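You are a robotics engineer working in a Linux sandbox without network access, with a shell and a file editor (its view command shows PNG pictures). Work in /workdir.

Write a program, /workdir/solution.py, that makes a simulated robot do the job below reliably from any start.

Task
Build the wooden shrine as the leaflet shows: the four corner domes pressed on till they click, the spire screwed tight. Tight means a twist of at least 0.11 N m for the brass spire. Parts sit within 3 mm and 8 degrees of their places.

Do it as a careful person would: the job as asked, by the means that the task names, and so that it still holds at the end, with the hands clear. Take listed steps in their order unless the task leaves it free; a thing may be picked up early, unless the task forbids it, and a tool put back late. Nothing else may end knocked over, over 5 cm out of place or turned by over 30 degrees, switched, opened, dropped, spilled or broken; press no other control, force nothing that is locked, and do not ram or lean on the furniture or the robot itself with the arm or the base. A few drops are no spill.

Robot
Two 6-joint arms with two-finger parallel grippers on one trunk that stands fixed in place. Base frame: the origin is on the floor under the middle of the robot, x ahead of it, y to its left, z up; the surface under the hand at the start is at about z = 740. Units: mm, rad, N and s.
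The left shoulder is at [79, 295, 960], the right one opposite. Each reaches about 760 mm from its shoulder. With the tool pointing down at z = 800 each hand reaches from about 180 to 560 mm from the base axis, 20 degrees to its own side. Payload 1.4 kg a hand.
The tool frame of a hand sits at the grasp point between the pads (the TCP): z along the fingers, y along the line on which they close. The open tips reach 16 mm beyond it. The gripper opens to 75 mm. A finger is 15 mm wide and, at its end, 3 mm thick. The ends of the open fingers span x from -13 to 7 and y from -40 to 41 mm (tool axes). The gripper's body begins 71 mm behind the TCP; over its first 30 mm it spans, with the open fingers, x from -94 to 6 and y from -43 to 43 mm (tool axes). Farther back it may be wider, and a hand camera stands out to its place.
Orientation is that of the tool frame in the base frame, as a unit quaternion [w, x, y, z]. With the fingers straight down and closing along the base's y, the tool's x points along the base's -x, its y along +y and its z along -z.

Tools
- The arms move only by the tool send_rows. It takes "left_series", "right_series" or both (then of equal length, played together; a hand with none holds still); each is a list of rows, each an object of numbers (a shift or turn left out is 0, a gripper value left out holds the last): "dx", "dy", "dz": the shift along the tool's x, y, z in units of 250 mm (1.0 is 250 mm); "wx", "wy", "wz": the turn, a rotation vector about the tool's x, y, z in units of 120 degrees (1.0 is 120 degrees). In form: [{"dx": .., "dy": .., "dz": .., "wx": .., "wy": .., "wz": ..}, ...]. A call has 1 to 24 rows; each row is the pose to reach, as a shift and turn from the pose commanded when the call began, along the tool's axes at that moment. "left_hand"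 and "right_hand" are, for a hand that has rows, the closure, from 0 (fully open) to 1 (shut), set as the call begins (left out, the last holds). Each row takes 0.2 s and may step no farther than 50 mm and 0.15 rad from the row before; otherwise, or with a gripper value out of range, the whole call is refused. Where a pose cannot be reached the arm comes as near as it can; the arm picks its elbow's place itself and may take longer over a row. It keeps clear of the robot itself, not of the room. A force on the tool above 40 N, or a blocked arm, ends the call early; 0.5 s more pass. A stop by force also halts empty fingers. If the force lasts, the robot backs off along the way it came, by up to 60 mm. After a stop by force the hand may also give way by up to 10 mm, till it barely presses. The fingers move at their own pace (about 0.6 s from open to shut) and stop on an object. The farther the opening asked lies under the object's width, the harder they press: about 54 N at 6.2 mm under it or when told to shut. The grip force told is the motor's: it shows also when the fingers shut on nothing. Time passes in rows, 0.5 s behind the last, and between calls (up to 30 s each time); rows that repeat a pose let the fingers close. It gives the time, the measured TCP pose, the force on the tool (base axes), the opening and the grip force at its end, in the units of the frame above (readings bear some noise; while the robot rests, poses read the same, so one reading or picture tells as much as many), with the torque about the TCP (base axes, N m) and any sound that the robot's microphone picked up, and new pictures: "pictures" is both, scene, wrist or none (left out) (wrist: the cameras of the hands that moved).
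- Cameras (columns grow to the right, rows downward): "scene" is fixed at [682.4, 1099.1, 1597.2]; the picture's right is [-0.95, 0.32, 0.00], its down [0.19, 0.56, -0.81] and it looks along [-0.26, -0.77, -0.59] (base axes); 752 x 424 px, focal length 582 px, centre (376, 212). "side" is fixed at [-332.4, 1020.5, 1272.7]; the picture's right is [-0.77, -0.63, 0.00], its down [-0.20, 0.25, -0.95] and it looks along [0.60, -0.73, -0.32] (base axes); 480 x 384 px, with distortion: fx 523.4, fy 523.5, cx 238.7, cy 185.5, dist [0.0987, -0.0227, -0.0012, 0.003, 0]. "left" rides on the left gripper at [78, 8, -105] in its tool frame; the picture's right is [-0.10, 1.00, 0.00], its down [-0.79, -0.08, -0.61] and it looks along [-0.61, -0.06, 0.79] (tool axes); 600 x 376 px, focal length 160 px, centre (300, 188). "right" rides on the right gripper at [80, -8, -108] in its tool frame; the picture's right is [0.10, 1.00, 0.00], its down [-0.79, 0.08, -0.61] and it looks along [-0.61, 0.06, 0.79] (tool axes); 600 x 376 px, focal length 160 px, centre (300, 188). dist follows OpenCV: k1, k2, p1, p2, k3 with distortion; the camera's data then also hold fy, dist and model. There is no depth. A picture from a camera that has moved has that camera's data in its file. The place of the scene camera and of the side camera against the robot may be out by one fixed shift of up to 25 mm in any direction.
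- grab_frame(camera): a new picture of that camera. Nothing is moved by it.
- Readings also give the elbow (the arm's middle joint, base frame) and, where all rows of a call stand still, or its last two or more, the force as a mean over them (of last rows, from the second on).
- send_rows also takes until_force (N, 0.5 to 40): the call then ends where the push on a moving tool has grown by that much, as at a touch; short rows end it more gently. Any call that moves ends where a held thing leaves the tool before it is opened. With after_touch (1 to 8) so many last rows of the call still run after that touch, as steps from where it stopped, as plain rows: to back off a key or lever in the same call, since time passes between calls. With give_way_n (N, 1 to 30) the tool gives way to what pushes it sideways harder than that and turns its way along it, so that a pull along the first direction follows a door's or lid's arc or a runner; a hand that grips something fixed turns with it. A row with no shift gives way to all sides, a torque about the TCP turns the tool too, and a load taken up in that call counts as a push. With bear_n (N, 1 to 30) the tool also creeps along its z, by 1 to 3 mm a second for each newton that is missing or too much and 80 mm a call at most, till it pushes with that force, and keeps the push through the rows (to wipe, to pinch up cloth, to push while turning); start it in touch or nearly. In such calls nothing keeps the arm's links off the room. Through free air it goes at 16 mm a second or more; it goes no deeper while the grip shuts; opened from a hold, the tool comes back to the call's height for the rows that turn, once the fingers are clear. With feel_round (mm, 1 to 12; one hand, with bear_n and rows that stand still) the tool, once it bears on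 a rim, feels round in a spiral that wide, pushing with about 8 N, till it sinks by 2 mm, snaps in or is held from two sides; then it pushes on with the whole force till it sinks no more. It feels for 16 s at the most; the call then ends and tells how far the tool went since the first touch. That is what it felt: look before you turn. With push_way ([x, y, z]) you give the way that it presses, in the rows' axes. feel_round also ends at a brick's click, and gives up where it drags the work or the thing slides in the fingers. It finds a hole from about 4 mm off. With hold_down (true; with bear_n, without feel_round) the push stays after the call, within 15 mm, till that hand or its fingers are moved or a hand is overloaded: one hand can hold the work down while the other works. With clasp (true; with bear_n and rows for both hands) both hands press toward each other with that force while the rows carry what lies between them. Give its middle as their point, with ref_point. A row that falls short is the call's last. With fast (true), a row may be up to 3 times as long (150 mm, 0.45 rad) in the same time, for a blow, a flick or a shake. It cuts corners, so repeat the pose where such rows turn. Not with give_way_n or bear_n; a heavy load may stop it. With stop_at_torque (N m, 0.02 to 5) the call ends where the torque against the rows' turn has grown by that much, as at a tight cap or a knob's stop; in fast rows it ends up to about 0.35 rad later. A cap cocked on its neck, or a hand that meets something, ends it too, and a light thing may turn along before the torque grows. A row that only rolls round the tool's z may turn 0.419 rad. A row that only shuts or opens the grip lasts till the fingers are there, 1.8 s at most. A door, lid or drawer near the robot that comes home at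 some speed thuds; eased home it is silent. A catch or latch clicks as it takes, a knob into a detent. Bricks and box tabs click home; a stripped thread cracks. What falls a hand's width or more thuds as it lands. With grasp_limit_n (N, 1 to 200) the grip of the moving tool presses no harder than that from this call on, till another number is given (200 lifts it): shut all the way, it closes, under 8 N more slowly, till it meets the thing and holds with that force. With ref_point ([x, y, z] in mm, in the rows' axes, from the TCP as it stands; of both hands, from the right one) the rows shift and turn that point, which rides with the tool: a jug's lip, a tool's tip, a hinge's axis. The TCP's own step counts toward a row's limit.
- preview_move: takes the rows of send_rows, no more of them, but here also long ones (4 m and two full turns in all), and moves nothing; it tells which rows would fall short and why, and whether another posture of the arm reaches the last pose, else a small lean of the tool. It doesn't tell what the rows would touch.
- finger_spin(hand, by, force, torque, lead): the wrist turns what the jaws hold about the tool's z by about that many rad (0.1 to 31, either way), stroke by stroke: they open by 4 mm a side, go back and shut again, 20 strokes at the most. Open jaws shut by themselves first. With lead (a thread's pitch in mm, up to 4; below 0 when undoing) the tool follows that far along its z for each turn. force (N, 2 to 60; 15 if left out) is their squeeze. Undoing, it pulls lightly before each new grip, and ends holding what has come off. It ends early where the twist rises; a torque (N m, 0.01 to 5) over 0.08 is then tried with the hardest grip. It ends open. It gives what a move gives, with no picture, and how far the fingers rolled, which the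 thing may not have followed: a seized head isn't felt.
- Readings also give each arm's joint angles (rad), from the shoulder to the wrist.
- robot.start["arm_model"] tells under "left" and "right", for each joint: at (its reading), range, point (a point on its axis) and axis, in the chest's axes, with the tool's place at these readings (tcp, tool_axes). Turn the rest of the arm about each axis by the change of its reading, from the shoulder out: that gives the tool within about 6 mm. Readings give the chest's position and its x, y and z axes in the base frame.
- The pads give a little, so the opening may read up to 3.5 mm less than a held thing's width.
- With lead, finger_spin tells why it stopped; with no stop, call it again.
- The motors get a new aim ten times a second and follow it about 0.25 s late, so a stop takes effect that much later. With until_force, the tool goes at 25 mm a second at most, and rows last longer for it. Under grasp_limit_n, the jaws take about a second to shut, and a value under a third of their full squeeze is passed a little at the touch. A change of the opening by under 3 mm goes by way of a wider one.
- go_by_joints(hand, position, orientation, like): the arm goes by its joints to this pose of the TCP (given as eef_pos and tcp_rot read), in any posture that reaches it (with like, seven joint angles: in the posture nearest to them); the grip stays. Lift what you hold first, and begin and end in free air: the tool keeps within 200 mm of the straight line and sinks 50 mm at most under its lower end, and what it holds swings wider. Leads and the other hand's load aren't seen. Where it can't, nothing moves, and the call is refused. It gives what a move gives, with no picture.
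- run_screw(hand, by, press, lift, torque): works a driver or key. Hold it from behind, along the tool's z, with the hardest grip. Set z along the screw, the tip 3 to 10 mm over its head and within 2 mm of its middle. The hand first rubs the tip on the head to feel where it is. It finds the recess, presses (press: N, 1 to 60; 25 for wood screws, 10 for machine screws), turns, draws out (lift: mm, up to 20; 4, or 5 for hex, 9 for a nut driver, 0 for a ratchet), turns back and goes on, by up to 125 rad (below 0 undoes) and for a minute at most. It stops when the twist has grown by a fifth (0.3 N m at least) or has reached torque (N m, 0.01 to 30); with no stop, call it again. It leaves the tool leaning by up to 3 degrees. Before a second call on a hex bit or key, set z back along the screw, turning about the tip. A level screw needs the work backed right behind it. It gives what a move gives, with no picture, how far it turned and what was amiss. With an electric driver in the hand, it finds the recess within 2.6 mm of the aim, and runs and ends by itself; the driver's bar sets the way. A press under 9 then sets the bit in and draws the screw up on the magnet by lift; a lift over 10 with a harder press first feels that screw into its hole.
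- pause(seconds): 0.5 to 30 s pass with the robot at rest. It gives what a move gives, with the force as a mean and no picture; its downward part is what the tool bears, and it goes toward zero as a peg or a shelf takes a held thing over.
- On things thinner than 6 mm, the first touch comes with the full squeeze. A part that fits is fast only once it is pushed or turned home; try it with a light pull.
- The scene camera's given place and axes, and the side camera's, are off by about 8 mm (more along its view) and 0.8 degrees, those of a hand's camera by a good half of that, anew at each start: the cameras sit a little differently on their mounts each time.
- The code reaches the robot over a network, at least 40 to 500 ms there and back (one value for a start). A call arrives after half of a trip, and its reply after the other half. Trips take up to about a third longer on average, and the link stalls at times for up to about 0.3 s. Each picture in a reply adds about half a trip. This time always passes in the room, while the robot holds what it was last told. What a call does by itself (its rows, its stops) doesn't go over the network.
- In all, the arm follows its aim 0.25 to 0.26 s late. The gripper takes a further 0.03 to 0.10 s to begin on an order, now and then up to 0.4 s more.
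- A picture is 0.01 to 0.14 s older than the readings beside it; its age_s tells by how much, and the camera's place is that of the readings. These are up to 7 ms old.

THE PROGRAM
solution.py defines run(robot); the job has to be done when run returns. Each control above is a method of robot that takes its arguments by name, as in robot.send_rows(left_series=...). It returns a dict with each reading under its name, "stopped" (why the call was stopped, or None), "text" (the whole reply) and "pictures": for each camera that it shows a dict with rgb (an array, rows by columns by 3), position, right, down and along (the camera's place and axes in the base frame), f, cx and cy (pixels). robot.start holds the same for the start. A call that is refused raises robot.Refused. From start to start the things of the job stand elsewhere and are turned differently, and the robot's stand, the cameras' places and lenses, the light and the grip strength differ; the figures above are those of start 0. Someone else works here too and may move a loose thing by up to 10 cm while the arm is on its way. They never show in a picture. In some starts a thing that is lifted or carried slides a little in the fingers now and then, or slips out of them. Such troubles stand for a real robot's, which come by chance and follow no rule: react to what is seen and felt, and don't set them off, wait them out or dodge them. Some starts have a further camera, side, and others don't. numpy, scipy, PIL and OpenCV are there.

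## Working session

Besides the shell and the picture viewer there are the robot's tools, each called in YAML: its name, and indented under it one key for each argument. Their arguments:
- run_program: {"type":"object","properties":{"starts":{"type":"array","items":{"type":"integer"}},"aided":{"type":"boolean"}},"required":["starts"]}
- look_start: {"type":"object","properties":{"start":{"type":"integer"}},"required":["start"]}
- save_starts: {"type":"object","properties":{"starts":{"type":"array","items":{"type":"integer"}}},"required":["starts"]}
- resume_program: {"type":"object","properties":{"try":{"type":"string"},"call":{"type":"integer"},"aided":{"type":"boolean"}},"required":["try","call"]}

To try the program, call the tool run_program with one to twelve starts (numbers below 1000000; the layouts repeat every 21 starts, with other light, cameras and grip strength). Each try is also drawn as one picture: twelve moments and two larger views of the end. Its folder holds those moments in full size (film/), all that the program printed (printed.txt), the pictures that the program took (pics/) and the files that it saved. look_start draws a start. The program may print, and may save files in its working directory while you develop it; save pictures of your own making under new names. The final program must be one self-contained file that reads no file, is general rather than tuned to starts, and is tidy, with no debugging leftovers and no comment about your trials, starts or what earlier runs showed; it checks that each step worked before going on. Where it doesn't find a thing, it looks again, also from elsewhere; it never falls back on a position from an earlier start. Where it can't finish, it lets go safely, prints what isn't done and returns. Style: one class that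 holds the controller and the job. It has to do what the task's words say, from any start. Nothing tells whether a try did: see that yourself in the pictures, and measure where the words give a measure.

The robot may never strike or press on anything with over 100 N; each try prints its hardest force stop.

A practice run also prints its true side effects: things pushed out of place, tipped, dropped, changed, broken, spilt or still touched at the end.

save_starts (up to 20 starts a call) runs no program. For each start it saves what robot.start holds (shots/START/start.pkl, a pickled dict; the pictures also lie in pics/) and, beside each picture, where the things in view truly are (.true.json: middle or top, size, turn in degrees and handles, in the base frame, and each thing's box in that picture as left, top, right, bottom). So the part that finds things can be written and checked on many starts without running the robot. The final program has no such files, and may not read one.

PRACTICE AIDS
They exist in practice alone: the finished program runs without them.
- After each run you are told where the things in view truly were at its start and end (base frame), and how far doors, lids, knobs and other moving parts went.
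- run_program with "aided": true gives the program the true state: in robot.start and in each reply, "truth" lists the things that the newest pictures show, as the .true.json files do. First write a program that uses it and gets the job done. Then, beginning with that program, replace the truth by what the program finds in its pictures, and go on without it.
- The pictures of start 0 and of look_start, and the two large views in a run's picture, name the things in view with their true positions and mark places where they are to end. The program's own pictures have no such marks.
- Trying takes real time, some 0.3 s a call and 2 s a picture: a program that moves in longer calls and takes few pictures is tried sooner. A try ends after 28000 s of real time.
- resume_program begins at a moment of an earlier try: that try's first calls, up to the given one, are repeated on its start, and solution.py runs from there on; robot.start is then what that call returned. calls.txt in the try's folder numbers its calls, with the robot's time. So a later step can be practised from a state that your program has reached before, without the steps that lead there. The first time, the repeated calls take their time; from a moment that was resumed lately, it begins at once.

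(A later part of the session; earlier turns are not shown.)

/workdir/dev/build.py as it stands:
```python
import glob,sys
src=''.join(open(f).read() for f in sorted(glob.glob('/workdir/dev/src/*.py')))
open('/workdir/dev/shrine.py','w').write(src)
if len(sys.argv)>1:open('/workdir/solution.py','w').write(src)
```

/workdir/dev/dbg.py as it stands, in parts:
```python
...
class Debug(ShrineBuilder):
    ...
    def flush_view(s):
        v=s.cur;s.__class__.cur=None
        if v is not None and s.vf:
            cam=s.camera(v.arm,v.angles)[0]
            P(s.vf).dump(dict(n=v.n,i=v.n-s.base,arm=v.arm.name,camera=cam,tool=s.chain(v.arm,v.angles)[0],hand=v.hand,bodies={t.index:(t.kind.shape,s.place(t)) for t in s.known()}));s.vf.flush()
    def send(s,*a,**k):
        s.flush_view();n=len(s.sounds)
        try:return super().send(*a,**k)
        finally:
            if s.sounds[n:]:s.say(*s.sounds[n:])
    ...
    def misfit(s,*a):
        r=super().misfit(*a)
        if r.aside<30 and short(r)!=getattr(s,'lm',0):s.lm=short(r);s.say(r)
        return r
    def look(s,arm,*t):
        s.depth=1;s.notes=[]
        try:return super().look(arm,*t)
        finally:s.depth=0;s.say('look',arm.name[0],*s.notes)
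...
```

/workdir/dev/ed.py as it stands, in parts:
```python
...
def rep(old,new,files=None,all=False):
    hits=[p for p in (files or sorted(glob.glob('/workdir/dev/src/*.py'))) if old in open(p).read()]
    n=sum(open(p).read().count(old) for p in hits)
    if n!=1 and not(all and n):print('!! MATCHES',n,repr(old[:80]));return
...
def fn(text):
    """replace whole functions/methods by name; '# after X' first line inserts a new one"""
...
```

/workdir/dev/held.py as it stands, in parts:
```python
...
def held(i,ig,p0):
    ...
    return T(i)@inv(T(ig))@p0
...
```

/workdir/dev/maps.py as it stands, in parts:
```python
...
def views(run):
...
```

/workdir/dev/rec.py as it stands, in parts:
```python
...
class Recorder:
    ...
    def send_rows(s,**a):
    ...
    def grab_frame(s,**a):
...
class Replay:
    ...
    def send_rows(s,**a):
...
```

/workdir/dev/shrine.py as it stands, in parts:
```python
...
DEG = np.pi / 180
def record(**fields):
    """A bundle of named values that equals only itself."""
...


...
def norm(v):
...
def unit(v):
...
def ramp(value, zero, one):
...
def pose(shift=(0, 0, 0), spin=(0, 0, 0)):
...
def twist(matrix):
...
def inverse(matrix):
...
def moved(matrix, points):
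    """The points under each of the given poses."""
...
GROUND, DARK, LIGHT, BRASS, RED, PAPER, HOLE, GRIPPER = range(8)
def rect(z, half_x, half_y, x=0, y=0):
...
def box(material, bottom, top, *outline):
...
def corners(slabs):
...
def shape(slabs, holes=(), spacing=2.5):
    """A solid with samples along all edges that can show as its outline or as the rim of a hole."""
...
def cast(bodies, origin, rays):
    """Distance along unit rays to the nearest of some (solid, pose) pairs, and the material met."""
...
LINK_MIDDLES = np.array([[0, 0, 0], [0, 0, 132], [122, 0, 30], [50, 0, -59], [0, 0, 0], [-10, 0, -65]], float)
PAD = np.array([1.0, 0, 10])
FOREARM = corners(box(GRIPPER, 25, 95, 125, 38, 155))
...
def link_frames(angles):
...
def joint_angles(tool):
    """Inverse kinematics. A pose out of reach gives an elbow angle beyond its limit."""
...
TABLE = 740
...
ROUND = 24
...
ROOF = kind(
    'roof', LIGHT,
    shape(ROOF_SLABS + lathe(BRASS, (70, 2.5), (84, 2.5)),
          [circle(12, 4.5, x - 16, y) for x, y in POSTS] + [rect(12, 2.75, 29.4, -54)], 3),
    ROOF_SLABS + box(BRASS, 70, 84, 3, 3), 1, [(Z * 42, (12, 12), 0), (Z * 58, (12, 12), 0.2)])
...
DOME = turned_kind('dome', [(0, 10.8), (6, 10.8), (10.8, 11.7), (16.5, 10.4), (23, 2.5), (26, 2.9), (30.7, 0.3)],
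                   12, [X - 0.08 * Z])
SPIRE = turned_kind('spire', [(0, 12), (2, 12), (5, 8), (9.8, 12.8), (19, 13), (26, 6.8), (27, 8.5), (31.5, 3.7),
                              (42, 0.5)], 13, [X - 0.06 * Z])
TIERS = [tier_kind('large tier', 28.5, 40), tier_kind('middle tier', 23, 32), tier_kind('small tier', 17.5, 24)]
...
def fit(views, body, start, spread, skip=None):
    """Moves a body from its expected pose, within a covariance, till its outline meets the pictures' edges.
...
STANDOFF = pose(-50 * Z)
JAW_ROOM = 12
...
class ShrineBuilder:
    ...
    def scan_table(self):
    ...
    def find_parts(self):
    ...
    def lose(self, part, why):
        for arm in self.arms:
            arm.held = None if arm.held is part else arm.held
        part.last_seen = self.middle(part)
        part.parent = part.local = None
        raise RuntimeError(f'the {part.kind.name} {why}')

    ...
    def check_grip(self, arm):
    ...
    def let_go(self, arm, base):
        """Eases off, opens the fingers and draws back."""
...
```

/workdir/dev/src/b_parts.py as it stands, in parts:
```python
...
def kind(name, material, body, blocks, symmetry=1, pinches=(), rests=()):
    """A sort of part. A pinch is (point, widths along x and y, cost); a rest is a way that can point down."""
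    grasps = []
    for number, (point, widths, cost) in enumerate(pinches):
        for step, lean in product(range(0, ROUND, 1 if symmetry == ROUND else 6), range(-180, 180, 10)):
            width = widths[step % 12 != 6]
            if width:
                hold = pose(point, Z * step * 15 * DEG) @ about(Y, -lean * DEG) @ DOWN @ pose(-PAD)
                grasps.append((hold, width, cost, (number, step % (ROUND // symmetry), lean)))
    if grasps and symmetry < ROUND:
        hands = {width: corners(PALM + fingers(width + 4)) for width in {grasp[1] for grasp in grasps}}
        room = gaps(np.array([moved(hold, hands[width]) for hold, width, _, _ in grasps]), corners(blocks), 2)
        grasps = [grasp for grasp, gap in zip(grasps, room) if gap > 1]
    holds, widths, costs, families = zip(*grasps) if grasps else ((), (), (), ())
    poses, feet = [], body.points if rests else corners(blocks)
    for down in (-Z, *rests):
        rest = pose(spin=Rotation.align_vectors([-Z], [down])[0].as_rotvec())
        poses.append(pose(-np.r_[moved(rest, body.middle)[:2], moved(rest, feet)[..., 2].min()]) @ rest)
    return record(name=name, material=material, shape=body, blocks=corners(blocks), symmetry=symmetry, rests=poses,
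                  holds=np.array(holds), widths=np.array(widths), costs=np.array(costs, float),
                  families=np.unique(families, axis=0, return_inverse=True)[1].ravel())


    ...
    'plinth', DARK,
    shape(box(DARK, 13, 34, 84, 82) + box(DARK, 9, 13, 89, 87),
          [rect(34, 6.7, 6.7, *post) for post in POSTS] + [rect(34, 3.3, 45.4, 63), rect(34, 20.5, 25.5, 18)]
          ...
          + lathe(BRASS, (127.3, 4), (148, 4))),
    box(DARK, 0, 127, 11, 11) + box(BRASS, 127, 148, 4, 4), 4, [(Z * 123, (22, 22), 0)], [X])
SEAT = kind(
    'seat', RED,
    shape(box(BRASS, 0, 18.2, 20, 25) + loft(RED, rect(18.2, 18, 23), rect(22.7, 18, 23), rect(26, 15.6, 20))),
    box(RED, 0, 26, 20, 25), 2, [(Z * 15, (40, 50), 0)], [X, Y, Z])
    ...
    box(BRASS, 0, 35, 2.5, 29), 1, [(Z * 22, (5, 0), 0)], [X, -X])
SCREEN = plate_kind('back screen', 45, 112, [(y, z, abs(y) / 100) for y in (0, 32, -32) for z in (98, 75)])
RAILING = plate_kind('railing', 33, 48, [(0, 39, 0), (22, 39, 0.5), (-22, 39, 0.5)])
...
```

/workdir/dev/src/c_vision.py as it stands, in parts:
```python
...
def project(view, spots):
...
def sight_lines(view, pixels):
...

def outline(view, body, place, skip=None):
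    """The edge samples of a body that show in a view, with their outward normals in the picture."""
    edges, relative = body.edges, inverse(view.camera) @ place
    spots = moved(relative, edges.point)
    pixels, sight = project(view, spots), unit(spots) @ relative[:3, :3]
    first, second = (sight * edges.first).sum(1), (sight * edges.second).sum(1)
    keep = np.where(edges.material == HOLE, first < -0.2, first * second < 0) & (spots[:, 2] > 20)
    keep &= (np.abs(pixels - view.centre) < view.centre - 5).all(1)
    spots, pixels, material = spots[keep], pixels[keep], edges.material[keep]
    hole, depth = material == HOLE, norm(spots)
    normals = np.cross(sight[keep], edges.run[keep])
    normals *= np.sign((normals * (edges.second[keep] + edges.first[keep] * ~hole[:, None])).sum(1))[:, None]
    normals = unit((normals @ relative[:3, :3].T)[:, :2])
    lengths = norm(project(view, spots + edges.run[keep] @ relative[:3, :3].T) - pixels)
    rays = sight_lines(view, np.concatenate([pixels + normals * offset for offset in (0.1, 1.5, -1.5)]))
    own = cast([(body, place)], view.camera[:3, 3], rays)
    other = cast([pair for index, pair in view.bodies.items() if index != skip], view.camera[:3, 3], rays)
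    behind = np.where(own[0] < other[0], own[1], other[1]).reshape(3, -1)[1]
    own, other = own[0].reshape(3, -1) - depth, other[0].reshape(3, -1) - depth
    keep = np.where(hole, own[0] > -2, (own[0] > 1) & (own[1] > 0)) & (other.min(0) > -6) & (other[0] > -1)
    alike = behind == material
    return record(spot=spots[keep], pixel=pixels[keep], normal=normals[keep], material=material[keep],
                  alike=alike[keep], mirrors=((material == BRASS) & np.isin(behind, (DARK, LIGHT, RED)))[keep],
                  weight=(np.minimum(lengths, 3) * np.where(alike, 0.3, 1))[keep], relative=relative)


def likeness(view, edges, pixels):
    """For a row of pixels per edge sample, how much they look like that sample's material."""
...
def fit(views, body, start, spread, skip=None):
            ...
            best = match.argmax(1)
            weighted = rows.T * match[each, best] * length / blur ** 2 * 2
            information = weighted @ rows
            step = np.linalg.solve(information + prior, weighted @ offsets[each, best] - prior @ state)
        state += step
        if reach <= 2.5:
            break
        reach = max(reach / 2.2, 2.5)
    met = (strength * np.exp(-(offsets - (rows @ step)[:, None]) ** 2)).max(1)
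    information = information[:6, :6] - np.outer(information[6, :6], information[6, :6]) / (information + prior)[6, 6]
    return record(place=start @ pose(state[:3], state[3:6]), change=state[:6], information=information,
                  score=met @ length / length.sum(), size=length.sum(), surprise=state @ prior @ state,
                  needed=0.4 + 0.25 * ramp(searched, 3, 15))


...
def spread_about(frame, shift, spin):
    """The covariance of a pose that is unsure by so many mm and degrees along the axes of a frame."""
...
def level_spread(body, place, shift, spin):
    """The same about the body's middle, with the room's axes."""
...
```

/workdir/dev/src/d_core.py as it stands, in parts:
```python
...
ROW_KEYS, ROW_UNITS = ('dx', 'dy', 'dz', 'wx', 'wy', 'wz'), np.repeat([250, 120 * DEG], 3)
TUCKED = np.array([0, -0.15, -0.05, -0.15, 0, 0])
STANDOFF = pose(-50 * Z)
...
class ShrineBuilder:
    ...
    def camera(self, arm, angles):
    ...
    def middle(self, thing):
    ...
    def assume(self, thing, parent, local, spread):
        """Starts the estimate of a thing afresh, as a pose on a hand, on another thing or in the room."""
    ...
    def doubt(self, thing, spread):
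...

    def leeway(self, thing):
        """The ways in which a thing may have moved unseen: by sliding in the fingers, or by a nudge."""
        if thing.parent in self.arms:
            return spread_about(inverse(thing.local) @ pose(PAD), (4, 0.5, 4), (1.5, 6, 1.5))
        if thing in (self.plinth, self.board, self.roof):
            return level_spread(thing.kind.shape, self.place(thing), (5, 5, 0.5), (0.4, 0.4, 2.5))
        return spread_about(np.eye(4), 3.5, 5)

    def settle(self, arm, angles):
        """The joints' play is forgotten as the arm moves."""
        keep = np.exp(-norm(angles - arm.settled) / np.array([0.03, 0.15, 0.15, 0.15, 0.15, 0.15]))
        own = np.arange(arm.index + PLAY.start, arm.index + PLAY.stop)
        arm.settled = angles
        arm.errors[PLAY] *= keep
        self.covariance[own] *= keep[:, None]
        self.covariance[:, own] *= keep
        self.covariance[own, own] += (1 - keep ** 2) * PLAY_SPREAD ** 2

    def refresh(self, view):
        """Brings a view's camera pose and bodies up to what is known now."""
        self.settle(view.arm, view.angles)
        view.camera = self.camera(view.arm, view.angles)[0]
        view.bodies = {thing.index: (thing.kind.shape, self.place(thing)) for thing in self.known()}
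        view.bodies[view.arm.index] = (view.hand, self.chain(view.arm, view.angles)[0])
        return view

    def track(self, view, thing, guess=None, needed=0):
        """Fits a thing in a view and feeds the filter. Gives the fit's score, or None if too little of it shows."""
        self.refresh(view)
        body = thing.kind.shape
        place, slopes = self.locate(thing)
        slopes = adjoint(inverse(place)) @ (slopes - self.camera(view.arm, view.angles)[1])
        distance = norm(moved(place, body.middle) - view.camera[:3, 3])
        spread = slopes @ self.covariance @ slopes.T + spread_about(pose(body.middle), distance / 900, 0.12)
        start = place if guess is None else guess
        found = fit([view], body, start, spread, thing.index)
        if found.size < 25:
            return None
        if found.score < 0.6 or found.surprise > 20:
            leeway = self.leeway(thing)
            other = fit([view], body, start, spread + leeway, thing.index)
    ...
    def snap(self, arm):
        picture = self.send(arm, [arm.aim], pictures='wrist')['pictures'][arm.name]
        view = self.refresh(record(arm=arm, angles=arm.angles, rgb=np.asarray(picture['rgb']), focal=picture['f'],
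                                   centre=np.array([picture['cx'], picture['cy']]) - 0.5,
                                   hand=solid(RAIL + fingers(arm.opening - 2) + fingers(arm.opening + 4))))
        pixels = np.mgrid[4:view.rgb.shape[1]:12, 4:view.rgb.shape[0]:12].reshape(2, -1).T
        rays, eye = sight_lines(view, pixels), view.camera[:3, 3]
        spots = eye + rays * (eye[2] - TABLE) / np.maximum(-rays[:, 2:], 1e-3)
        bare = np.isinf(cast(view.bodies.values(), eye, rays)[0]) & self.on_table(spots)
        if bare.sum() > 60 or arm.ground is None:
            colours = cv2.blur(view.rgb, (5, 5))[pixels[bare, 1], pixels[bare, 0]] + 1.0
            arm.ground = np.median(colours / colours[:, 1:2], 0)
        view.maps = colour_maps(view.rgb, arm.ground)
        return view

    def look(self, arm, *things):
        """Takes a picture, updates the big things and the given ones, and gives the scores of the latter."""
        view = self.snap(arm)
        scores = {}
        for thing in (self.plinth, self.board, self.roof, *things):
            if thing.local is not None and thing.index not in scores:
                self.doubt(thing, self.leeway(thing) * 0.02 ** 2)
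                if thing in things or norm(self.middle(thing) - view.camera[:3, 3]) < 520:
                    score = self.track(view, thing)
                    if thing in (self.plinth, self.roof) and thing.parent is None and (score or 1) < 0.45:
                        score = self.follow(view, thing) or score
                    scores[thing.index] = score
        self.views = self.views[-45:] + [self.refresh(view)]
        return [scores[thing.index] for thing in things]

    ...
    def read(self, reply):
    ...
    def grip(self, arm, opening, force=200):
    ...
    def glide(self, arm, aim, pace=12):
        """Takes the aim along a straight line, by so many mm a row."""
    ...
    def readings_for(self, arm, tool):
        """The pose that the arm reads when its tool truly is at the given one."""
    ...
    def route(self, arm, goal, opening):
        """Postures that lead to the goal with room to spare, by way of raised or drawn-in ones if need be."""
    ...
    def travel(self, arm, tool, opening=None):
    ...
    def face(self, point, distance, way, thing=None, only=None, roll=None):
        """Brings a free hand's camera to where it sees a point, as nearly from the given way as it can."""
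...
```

```bash
cd /workdir/dev; grep -l grab_frame ../runs/*/calls.txt | head -3; python3 - <<'E'
from ed import *
rep("rect(22.7, 18, 23), rect(26, 15.6, 20)","rect(23, 18, 23), rect(26, 14, 19)")
rep("shape(box(DARK, 13, 34, 84, 82) + box(DARK, 9, 13, 89, 87),","shape(box(DARK, 13, 34, 83.8, 81.8) + box(DARK, 9, 13, 88.6, 86.6),")
rep("""                grasps.append((hold, width, cost, (""","""                spots = moved(inverse(hold), corners(blocks)) - EYE
                unseen = 12 * max((spots[..., 0] / spots[..., 2].clip(1)).max() - 0.05, 0) + 3 * ramp(norm(spots).min(), 85, 50)
                grasps.append((hold, width, cost + (min(unseen, 6) if name != 'roof' else 0),
                               (""")
rep("PAD = np.array([1.0, 0, 10])","PAD, EYE = np.array([1.0, 0, 10]), np.array([79, 0, -106])")
rep("[(Z * 123, (22, 22), 0)]","[(Z * 124.5, (22, 22), 0)]")
rep("for z in (98, 75)]","for z in (98, 82)]")
fn('''
def outline(view, body, place, skip=None):
    """The edge samples of a body that show in a view, with their outward normals in the picture."""
    edges, relative = body.edges, inverse(view.camera) @ place
    spots = moved(relative, edges.point)
    pixels, sight = project(view, spots), unit(spots) @ relative[:3, :3]
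    first, second = (sight * edges.first).sum(1), (sight * edges.second).sum(1)
    crease = (edges.material == LIGHT) & (first < 0) & (second < 0)
    keep = np.where(edges.material == HOLE, first < -0.2, (first * second < 0) | crease) & (spots[:, 2] > 20)
    keep &= (np.abs(pixels - view.centre) < view.centre - 5).all(1)
    spots, pixels, material, crease = spots[keep], pixels[keep], edges.material[keep], crease[keep]
    hole, depth = material == HOLE, norm(spots)
    normals = np.cross(sight[keep], edges.run[keep])
    normals *= np.sign((normals * (edges.second[keep] + edges.first[keep] * ~hole[:, None])).sum(1))[:, None]
    normals = unit((normals @ relative[:3, :3].T)[:, :2])
    lengths = norm(project(view, spots + edges.run[keep] @ relative[:3, :3].T) - pixels)
    rays = sight_lines(view, np.concatenate([pixels + normals * offset for offset in (0.1, 1.5, -1.5)]))
    own = cast([(body, place)], view.camera[:3, 3], rays)
    other = cast([pair for index, pair in view.bodies.items() if index != skip], view.camera[:3, 3], rays)
    behind = np.where(own[0] < other[0], own[1], other[1]).reshape(3, -1)[1]
    own, other = own[0].reshape(3, -1) - depth, other[0].reshape(3, -1) - depth
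    keep = np.where(hole | crease, own[0] > -2, (own[0] > 1) & (own[1] > 0)) & (other.min(0) > -6) & (other[0] > -1)
    alike, mirrors = (behind == material) | crease, (material == BRASS) & np.isin(behind, (DARK, LIGHT, RED))
    weight = np.minimum(lengths, 3) * np.where(alike, 0.3, 1)
    return record(spot=spots[keep], pixel=pixels[keep], normal=normals[keep], material=material[keep], relative=relative,
                  alike=alike[keep], mirrors=mirrors[keep], weight=weight[keep], crease=crease[keep])
''')
rep("""    met = (strength""","""    length = length * np.concatenate([1 - 0.9 * edges.crease for _, edges in seen])
    met = (strength""")
fn('''
    def leeway(self, thing):
        """The ways in which a thing may have moved unseen: by sliding in the fingers, by a nudge, or in its socket."""
        if thing.parent in self.arms:
            rock = 3 if thing.kind.symmetry == ROUND else 0.7
            return spread_about(inverse(thing.local) @ pose(PAD), (4, 0.4, 4), (rock, 6, rock))
        if thing in (self.plinth, self.board, self.roof):
            return level_spread(thing.kind.shape, self.place(thing), (5, 5, 0.5), (0.4, 0.4, 2.5))
        return spread_about(np.eye(4), 3.5, 5) if thing.parent is None else spread_about(np.eye(4), (0.6, 0.6, 2), 1.2)
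@@
    def steer(self, arm, tool, point=PAD, within=1.4, tries=3):
        """Goes straight to a pose, leading each joint by its friction, till a point on the tool is where it should be."""
        wanted = self.readings_for(arm, tool)
        angles = joint_angles(inverse(arm.shoulder) @ wanted)
        for _ in range(tries):
            miss = twist(pose(-point) @ inverse(arm.reading) @ wanted @ pose(point))
            if norm(arm.reading[:3, :3] @ miss[:3] * [1, 1, 0.6]) < within and norm(miss[3:]) < 0.7 * within * DEG:
                break
            if norm(miss[:3]) > 5:
                lead = TRAIL * np.tanh((angles - arm.angles) / TRAIL)
                self.glide(arm, pose(self.droop(arm) * Z) @ arm.shoulder @ link_frames(angles + lead)[-1])
            else:
                self.glide(arm, arm.aim @ pose(point + miss[:3], 0.7 * miss[3:]) @ pose(-point))
@@
# after steer
    def droop(self, arm):
        return 3 * (arm.held is self.roof)
@@
    def swing(self, arm, goal, opening=None):
        path = self.route(arm, goal, max(arm.opening, opening or 0))
        if norm(arm.aim[:3, 3] - arm.reading[:3, 3]) < 25:
            path[0] = joint_angles(inverse(arm.shoulder) @ arm.aim)
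        fine = np.concatenate([np.linspace(a, b, 200) for a, b in zip(path, path[1:])])
        tools = link_frames(fine)[-1]
        ways = inverse(tools[:-1]) @ tools[1:]
        rows = np.maximum(norm(ways[:, :3, 3]) / 45, Rotation.from_matrix(ways[:, :3, :3]).magnitude() / 0.135)
        rows /= np.minimum(0.3 + 0.6 * np.minimum(np.cumsum(rows), rows.sum() - np.cumsum(rows)), 1)
        clock = np.r_[0, np.cumsum(rows)]
        ticks = np.linspace(0, clock[-1], int(clock[-1]) + 2)[1:]
        angles = np.transpose([np.interp(ticks, clock, joint) for joint in fine.T])
        self.send(arm, arm.shoulder @ link_frames(angles)[-1], opening)
@@
    def confirm(self, arm, part, needed=0.36):
        if (self.look(arm, part)[0] or 0) < needed:
            self.lose(part, 'is not where it was')
@@
    def take(self, part, leg):
        """Grasps a part and lifts it clear."""
        arm = leg.arm
        self.travel(arm, self.place(part) @ leg.hold @ STANDOFF, leg.width + JAW_ROOM)
        self.confirm(arm, part)
        self.steer(arm, self.place(part) @ leg.hold @ pose(-7 * Z), within=3, tries=2)
        self.confirm(arm, part, 0.2)
        self.steer(arm, self.place(part) @ leg.hold, tries=4)
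        self.grip(arm, 0)
        offset = twist(pose(-PAD) @ inverse(self.tool(arm)) @ self.place(part) @ leg.hold @ pose(PAD)) * [1, 0, 1, 0, 1, 0]
        self.assume(part, arm, pose(PAD + offset[:3], offset[3:]) @ pose(-PAD) @ inverse(leg.hold), 0)
        rock = 2 if part.kind.symmetry == ROUND else 0.5
        self.doubt(part, spread_about(inverse(part.local) @ pose(PAD), (1, 0.4, 1), (rock, 1 + rock / 2, rock)))
        arm.held, arm.width = part, leg.width
        self.glide(arm, self.readings_for(arm, pose(22 * Z) @ self.tool(arm)), 8)
        self.check_grip(arm)
        self.look(arm, part)
@@
    def press(self, arm, tool, point, up, depth, push):
        """Feeds a point on the tool down a line till it stalls under a push, and gives the height that is left.

        The push is by how many mm the aim lies beyond the tool. The point is held on the line till it is in its hole.
        """
        while True:
            height = (moved(self.tool(arm), point) - moved(tool, point)) @ up
            lead = (moved(arm.reading, point) - moved(arm.aim, point)) @ up + self.droop(arm) / 2
            if lead > push or height < -4:
                return height
            inside = height < depth - 2.5
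            stride = push + 1.5 - lead
            stride = stride + np.clip(height - 4, 0, 6) if inside and lead < 4.5 else min(stride, 6)
            here, there = (self.readings_for(arm, pose(up * level) @ tool) for level in (height, height - stride))
            miss = twist(pose(-point) @ inverse(arm.reading) @ here @ pose(point)) * (0 if inside else 0.7)
            aim = arm.aim @ pose(point + miss[:3], 0.6 * miss[3:]) @ pose(-point)
            self.glide(arm, pose(moved(there, point) - moved(here, point)) @ aim, 4)
@@
    def stir(self, arm, step, tool, push):
        """Presses the held part on, and circles it, leaning it into its socket, till it has sunk home."""
        point, up = arm.held.local[:3, 3], self.place(step.base)[:3, 2]
        lean = 0 if step.kind in (ROOF, DOME, SPIRE) else -2.5 if step.kind in TIERS else 2.5
        height, offset = self.press(arm, tool, point, up, step.depth, push), np.eye(4)
        phase = self.random.uniform(0, 2 * np.pi)
        for half in range(8):
            if height < min(2.5, step.depth / 3):
                break
            inside = height < step.depth - 4
            angles = (half + np.arange(1, 8)[:, None] / 7) * np.pi
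            ways = X * np.cos(angles + phase) + Y * np.sin(angles + phase)
            spins = np.cross(Z, ways) * (1 if inside else lean) * ramp(angles, 0, 1.5) + Z * np.sin(2.3 * angles)
            pivot = pose(moved(arm.reading, point))
            offsets = pivot @ pose(ways * (1.5 if inside else 1.5 + angles / 6.5), spins * DEG) @ inverse(pivot)
            self.send(arm, offsets @ inverse(offset) @ arm.aim)
            offset = offsets[-1]
            if (moved(self.tool(arm), point) - moved(tool, point)) @ up < step.depth - 4:
                self.glide(arm, inverse(offset) @ arm.aim)
                offset = np.eye(4)
            height = self.press(arm, tool, point, up, np.inf, push - 1.5)
        if not np.allclose(offset, np.eye(4)):
            self.glide(arm, inverse(offset) @ arm.aim)
@@
    def insert(self, arm, step, goal):
        """Lines the held part up over its place by sight, presses it in and lets go once it is seen to be in."""
        part = arm.held

        def tool(height):
            return self.place(step.base) @ pose(Z * height) @ goal @ inverse(part.local)

        self.travel(arm, tool(step.rise + 8 + self.droop(arm)))
        for attempt in range(3):
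            for number, height in enumerate((step.rise - 5, step.depth + 5, step.depth + 5, None)):
                self.look(arm, part, step.base)
                self.check_grip(arm)
                miss = self.place(part)[:3, 3] - (tool(step.depth + 5) @ part.local)[:3, 3]
                if number and norm(miss * [1, 1, 0.25]) < 1 + number:
                    break
                if height is None:
                    raise RuntimeError(f'the {part.kind.name} cannot be lined up')
                self.steer(arm, tool(height), part.local[:3, 3])
            self.sounds.clear()
            self.stir(arm, step, tool(0), 6.5 + attempt)
            self.doubt(part, self.leeway(part) * 0.2 ** 2)
            self.look(arm, part, step.base)
            self.check_grip(arm)
            above = self.misfit(part, step).above
            if above < max(1.8, min(step.depth - 4, 6), step.depth - 12):
                break
            self.glide(arm, self.readings_for(arm, pose(Z * (step.rise + 3 - above)) @ self.tool(arm)), 6)
        else:
            raise RuntimeError(f'the {part.kind.name} does not go in')
        self.let_go(arm, step.base)
        self.assume(part, step.base, self.misfit(part, step).goal, spread_about(np.eye(4), 0.7, 1))
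        self.confirm(arm, part)
@@
    def search(self):
        """Looks for the missing parts, first where they were last seen and then all over the table."""
        try:
            lost = [part for part in self.parts if part.last_seen is not None]
            for everywhere in [False] * bool(lost) + [True] * 2:
                if all(part.local is not None for part in self.parts):
                    break
                self.unknown_height, self.views = 100, []
                if everywhere:
                    self.scan_table()
                for part in [] if everywhere else lost:
                    self.revisit(part)
                self.find_parts()
        finally:
            self.unknown_height = 0
            for part in self.parts:
                part.last_seen = None
@@
# after find_parts
    def revisit(self, part):
        """Looks from two sides at the place where a part was lost, in case it is still there."""
        parent, local = part.last_seen
        body, place = part.kind.shape, self.place(parent) @ local
        self.unknown_height = max(self.unknown_height, moved(place, body.points)[:, 2].max() - TABLE)
        for side in (0.7, -0.7):
            self.look(self.face(moved(place, body.middle), 240, (-0.6, side, 1)))
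        if np.mean([fit([view], body, self.place(parent) @ local, spread_about(np.eye(4), 1.2, 1.5)).score
                    for view in self.views[-2:]]) > 0.55:
            self.assume(part, parent, local, spread_about(np.eye(4), 1, 1.5))
''')
rep("part.last_seen = self.middle(part)","part.last_seen = (None, self.place(part)) if part.parent in self.arms else (part.parent, part.local)")
rep("TUCKED = ","TRAIL = np.array([0.14, 0.3, 0.22, 0.18, 0.24, 0.2]) * DEG\nTUCKED = ")
rep("self.doubt(thing, self.leeway(thing) * 0.02 ** 2)","self.doubt(thing, self.leeway(thing) * (0.07 if thing in things else 0.02) ** 2)")
rep("""        picture = self.send(arm, [arm.aim], pictures='wrist')['pictures'][arm.name]
""","""        reply = self.robot.grab_frame(camera=arm.name)
        self.read(reply)
        picture = reply['pictures'][arm.name]
""")
rep("thing.parent is None and (score or 1) < 0.45:","thing.parent is None and (score or 1) < 0.35:")
rep("hand=v.hand,","hand=v.hand,ground=v.arm.ground,",['dbg.py'])
E
python3 build.py; cat > ../solution.py <<'E'
def run(robot):
    r=robot.grab_frame(camera='left');print(list(r),r['text'][:300],{k:v for k,v in r['pictures']['left'].items() if k!='rgb'})
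    print(robot.send_rows(left_series=[{'dx':0}])['clock'])
E
python3 t3.py | sed 's/do:.*do:/../' | cut -c1-330
```

```text
../runs/012_start0/calls.txt
(450, 40, 479, 40, 0) 2 se:2.8L10 ba:0.9L40<0.6R20=9 ra:0.5L40<0.4R20=6 ra:0.5R40<0.4R10=6 la:0.4L20 la:0.4R20 pi:1.4L40<0.4R30=11 pi:1.9R50<0.4R30=8 pi:0.4L30<0.4R30=6 pi:0.5R30<0.4R30=6 ro:0.5L40 ..1.0R30 la:1.6R60 mi:1.2L40 sm:1.2L40 sp:0.6L40 cr:1.0R40<0.6R20=7
(450, -10, 479, -10, 0) 2 se:5.7R20 ba:1.1L50<0.6R10=7 ra:0.5L40<0.4R10=6 ra:0.5R40<0.5R0=7 la:0.4L20 la:0.4R20 pi:1.8L40<0.4R30=9 pi:1.3R40<0.4R30=7 pi:0.4L30<0.4R30=6 pi:0.4R30<0.4R30=6 ro:0.6R40 ..1.0R20 la:1.5L50 mi:1.3R40 sm:1.3R40 sp:0.6R40 cr:1.0L40<0.6R20=7
(450, -110, 479, -110, 0) 2 se:1.8R0 ba:0.9R40<0.6R20=6 ra:0.5R40<0.5R0=7 ra:0.5R40<0.4R10=6 la:0.4R20 la:0.3R20 pi:1.6R40<0.4R30=7 pi:1.7R20<0.4R30=7 pi:0.4R30<0.4R30=6 pi:0.4R30<0.5R30=6 ro:0.5R30 ..0.9R20 la:1.7L60 mi:1.2R30 sm:1.2R30 sp:0.6R40 cr:1.1R40<0.7R10=7
(450, -160, 479, -160, 0) 1 se:1.6R0 ba:1.1R40<0.5R30=6 ra:0.5R40<0.4R10=6 ra:0.5R40<0.4R20=6 la:0.4R20 la:0.4R20 pi:1.4R40<0.4R30=7 pi:1.6R20<0.4R30=8 pi:0.4R30<0.5R30=6 pi:0.4R30<0.5R40=6 ro:0.5R30 ..0.9R20 la:3.9R60 mi:1.1R30 sm:1.1R30 sp:0.6R40 cr:1.2R40<0.8R10=8
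(400, -10, 429, -10, 0) 2 se:2.3R0 ba:0.6R30<0.5R10=6 ra:0.5L40<0.4R10=6 ra:0.5R40<0.5R0=7 la:0.3L20 la:0.3R20 pi:0.7L40<0.4R30=6 pi:0.7R40<0.4R30=6 pi:0.4L30<0.4R30=6 pi:0.4R30<0.4R30=6 ro:0.5R40 ..0.9R20 la:1.4L50 mi:1.3R40 sm:1.3R40 sp:0.6R40 cr:0.9L40<0.6R20=7
(500, -10, 529, -10, 0) 1 se:7.9R-30 ba:1.8L70<1.4R10=X ra:0.5L40<0.4R20=7 ra:0.5R40<0.5R10=7 la:0.4L20 la:0.4R20 pi:2.8L40<0.5R40=11 pi:2.6R-60<0.5R40=8 pi:0.5L30<0.5R40=6 pi:0.5R30<0.5R40=6 ro:0.7R50 ..1.0R30 la:2.2R60 mi:1.4R50 sm:1.4R50 sp:0.8R50 cr:1.1R40<0.7R20=7
(500, -104, 529, -103, 0) 1 se:3.1R-10 ba:2.1L80<0.9R30=10 ra:0.5R40<0.5R0=7 ra:0.5R40<0.4R20=6 la:0.4R20 la:0.4R20 pi:2.8R40<0.5R40=8 pi:2.2R30<0.5R40=8 pi:0.5R30<0.5R40=6 pi:0.4R30<0.6R40=6 ro:0.5R40 ..1.0R20 la:3.9R60 mi:1.2R40 sm:1.2R40 sp:0.6R40 cr:1.2R40<0.8R20=7
(500, -110, 378, -118, 5) 2 se:1.5R0 ba:0.5R30<0.9R30=6 ra:0.5L40<0.5R0=7 ra:0.6R40<0.4R20=6 la:0.4L20 la:0.4R10 pi:0.5L40<0.5R40=6 pi:0.8R30<0.5R40=6 pi:0.4R30<0.6R40=6 pi:0.4R20<0.6R40=6 ro:0.5R30 ..0.9R20 la:1.3L40 mi:1.1R30 sm:1.1R30 sp:0.6R30 cr:0.9L40<0.7R10=7
(450, -10, 486, -35, -13) 2 se:3.1R10 ba:0.7R40<0.6R10=6 ra:0.5L40<0.4R10=6 ra:0.5R40<0.5R0=7 la:0.4L20 la:0.4R20 pi:1.7R50<0.4R30=8 pi:0.6R40<0.4R30=6 pi:0.4L30<0.4R30=6 pi:0.5R30<0.4R30=6 ro:0.6L40 ..0.9R20 la:1.4R50 mi:1.3L50 sm:1.3L50 sp:0.6R40 cr:0.9R40<0.9R40=7
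(450, -60, 368, -61, 187) 2 se:1.5R0 ba:0.4R20<0.6R20=6 ra:0.4R10<0.4R10=6 ra:0.4R10<0.4R10=6 la:0.4R20 la:0.4L20 pi:0.4L30<0.4R30=6 pi:0.4L30<0.4R30=6 pi:0.4R30<0.4R30=6 pi:0.4R30<0.4R30=6 ro:0.5R30 ..0.9L20 la:1.2L30 mi:1.1R30 sm:1.1R30 sp:0.6R30 cr:0.9L40<0.6R10=9
(450, -60, 500, -93, -89) 2 se:1.8R0 ba:0.4R30<0.6R20=6 ra:1.3L60<0.5R20=8 ra:0.5R10<0.4R10=6 la:0.5R30 la:0.4R20 pi:0.5R30<0.4R30=6 pi:0.4R30<0.4R30=6 pi:0.5R40<0.4R30=6 pi:0.4R30<0.4R30=6 ro:0.5R30 ..0.9R20 la:1.2R30 mi:1.2R30 sm:1.2R30 sp:0.6R40 cr:0.9R40<0.9R30=7
```

run_program:
  starts: [0]
  aided: true

```text
start 0: the program ran to its end; ended at 1 s after 2 calls; force stops 0; side effects: none; picture: runs/021_start0/film.png
truly, at the start (base frame, mm): shrine plinth middle [479.0, 40.0, 766.0], turned -90.0 degrees; red shrine seat middle [318.0, 36.0, 762.0], turned -103.0 degrees; fretted back screen middle [495.0, -260.0, 808.0], turned -90.0 degrees; side railing middle [420.0, -151.0, 776.0], turned -90.0 degrees; small shrine lamp middle [597.0, -429.0, 758.0], turned -32.0 degrees; side railing middle [420.0, -259.0, 776.0], turned -90.0 degrees; small shrine lamp middle [326.0, -333.0, 767.0], turned 8.0 degrees; shrine pillar middle [575.0, -177.0, 827.0], turned -90.0 degrees; shrine pillar middle [575.0, -229.0, 827.0], turned -90.0 degrees; shrine pillar middle [575.0, -281.0, 827.0], turned -90.0 degrees; shrine pillar middle [575.0, -333.0, 827.0], turned -90.0 degrees; shrine roof middle [520.0, 245.0, 791.0], turned -90.0 degrees; large tower tier middle [374.0, 415.0, 759.0], turned -98.0 degrees; middle tower tier middle [533.0, 448.0, 757.0], turned 25.0 degrees; small tower tier middle [443.0, 432.0, 759.0], turned 99.0 degrees; brass arch crest middle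 [495.0, -135.0, 772.0], turned -90.0 degrees
truly, at the end (base frame, mm): shrine plinth middle [479.0, 40.0, 766.0], turned -90.0 degrees; red shrine seat middle [318.0, 36.0, 762.0], turned -103.0 degrees; fretted back screen middle [495.0, -260.0, 808.0], turned -90.0 degrees; side railing middle [420.0, -151.0, 776.0], turned -90.0 degrees; small shrine lamp middle [597.0, -429.0, 758.0], turned -32.0 degrees; side railing middle [420.0, -259.0, 776.0], turned -90.0 degrees; small shrine lamp middle [326.0, -333.0, 767.0], turned 8.0 degrees; shrine pillar middle [575.0, -177.0, 827.0], turned -90.0 degrees; shrine pillar middle [575.0, -229.0, 827.0], turned -90.0 degrees; shrine pillar middle [575.0, -281.0, 827.0], turned -90.0 degrees; shrine pillar middle [575.0, -333.0, 827.0], turned -90.0 degrees; shrine roof middle [520.0, 245.0, 791.0], turned -90.0 degrees; large tower tier middle [374.0, 415.0, 759.0], turned -98.0 degrees; middle tower tier middle [533.0, 448.0, 757.0], turned 25.0 degrees; small tower tier middle [443.0, 432.0, 759.0], turned 99.0 degrees; brass arch crest middle [495.0, -135.0, 772.0], turned -90.0 degrees
['stopped', 'text', 'taken', 'truth', 'pictures'] taken {'position': array([ 246.9,  231.5, 1114.2]), 'right': array([0.0952, 0.9955, 0.0029]), 'down': array([ 0.7849, -0.0768,  0.6148]), 'along': array([ 0.6122, -0.0563, -0.7887]), 'f': 159.9, 'cx': 300.0, 'cy': 188.0, 'age_s': 0.083}
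0.9
```

```bash
cd /workdir; ls; ls dev dev/src; wc dev/src/*; nproc; free -g
```

```text
dev
lst.py
lst2.py
mont.py
pics
runs
shots
solution.py
start0
tri.py
v
dev:
X0.pkl
__pycache__
an1.py
an2.py
boot.py
build.py
cal1.py
cal2.pkl
cal2.py
cal3.py
cal4.py
cal5.py
cal6.py
cal_007_start0.pkl
cal_007_start1.pkl
cal_007_start12.pkl
col.py
db.py
dbg.py
dims.py
ed.py
exp.py
fr.py
geo.py
gfit.py
hand.py
held.py
kin.py
leaf.py
maps.py
mv.py
pics0.pkl
pics1.pkl
pics2.pkl
probe.py
rec.py
room.py
show.py
shrine.py
side.py
src
sv.py
t1.py
t2.py
t3.py
t4.py
t5.py
tm.py
tmp.py

dev/src:
a_geometry.py
b_parts.py
c_vision.py
d_core.py
e_find.py
f_plan.py
g_handle.py
h_job.py
  255  1401 10385 dev/src/a_geometry.py
  114  1077  7043 dev/src/b_parts.py
  180  1371 10670 dev/src/c_vision.py
  398  2418 21611 dev/src/d_core.py
  212  1388 12033 dev/src/e_find.py
   74   523  4735 dev/src/f_plan.py
  185  1098  9522 dev/src/g_handle.py
   66   294  2893 dev/src/h_job.py
 1484  9570 78892 total
2
               total        used        free      shared  buff/cache   available
Mem:               3           0           3           0           0           3
Swap:              0           0           0
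```

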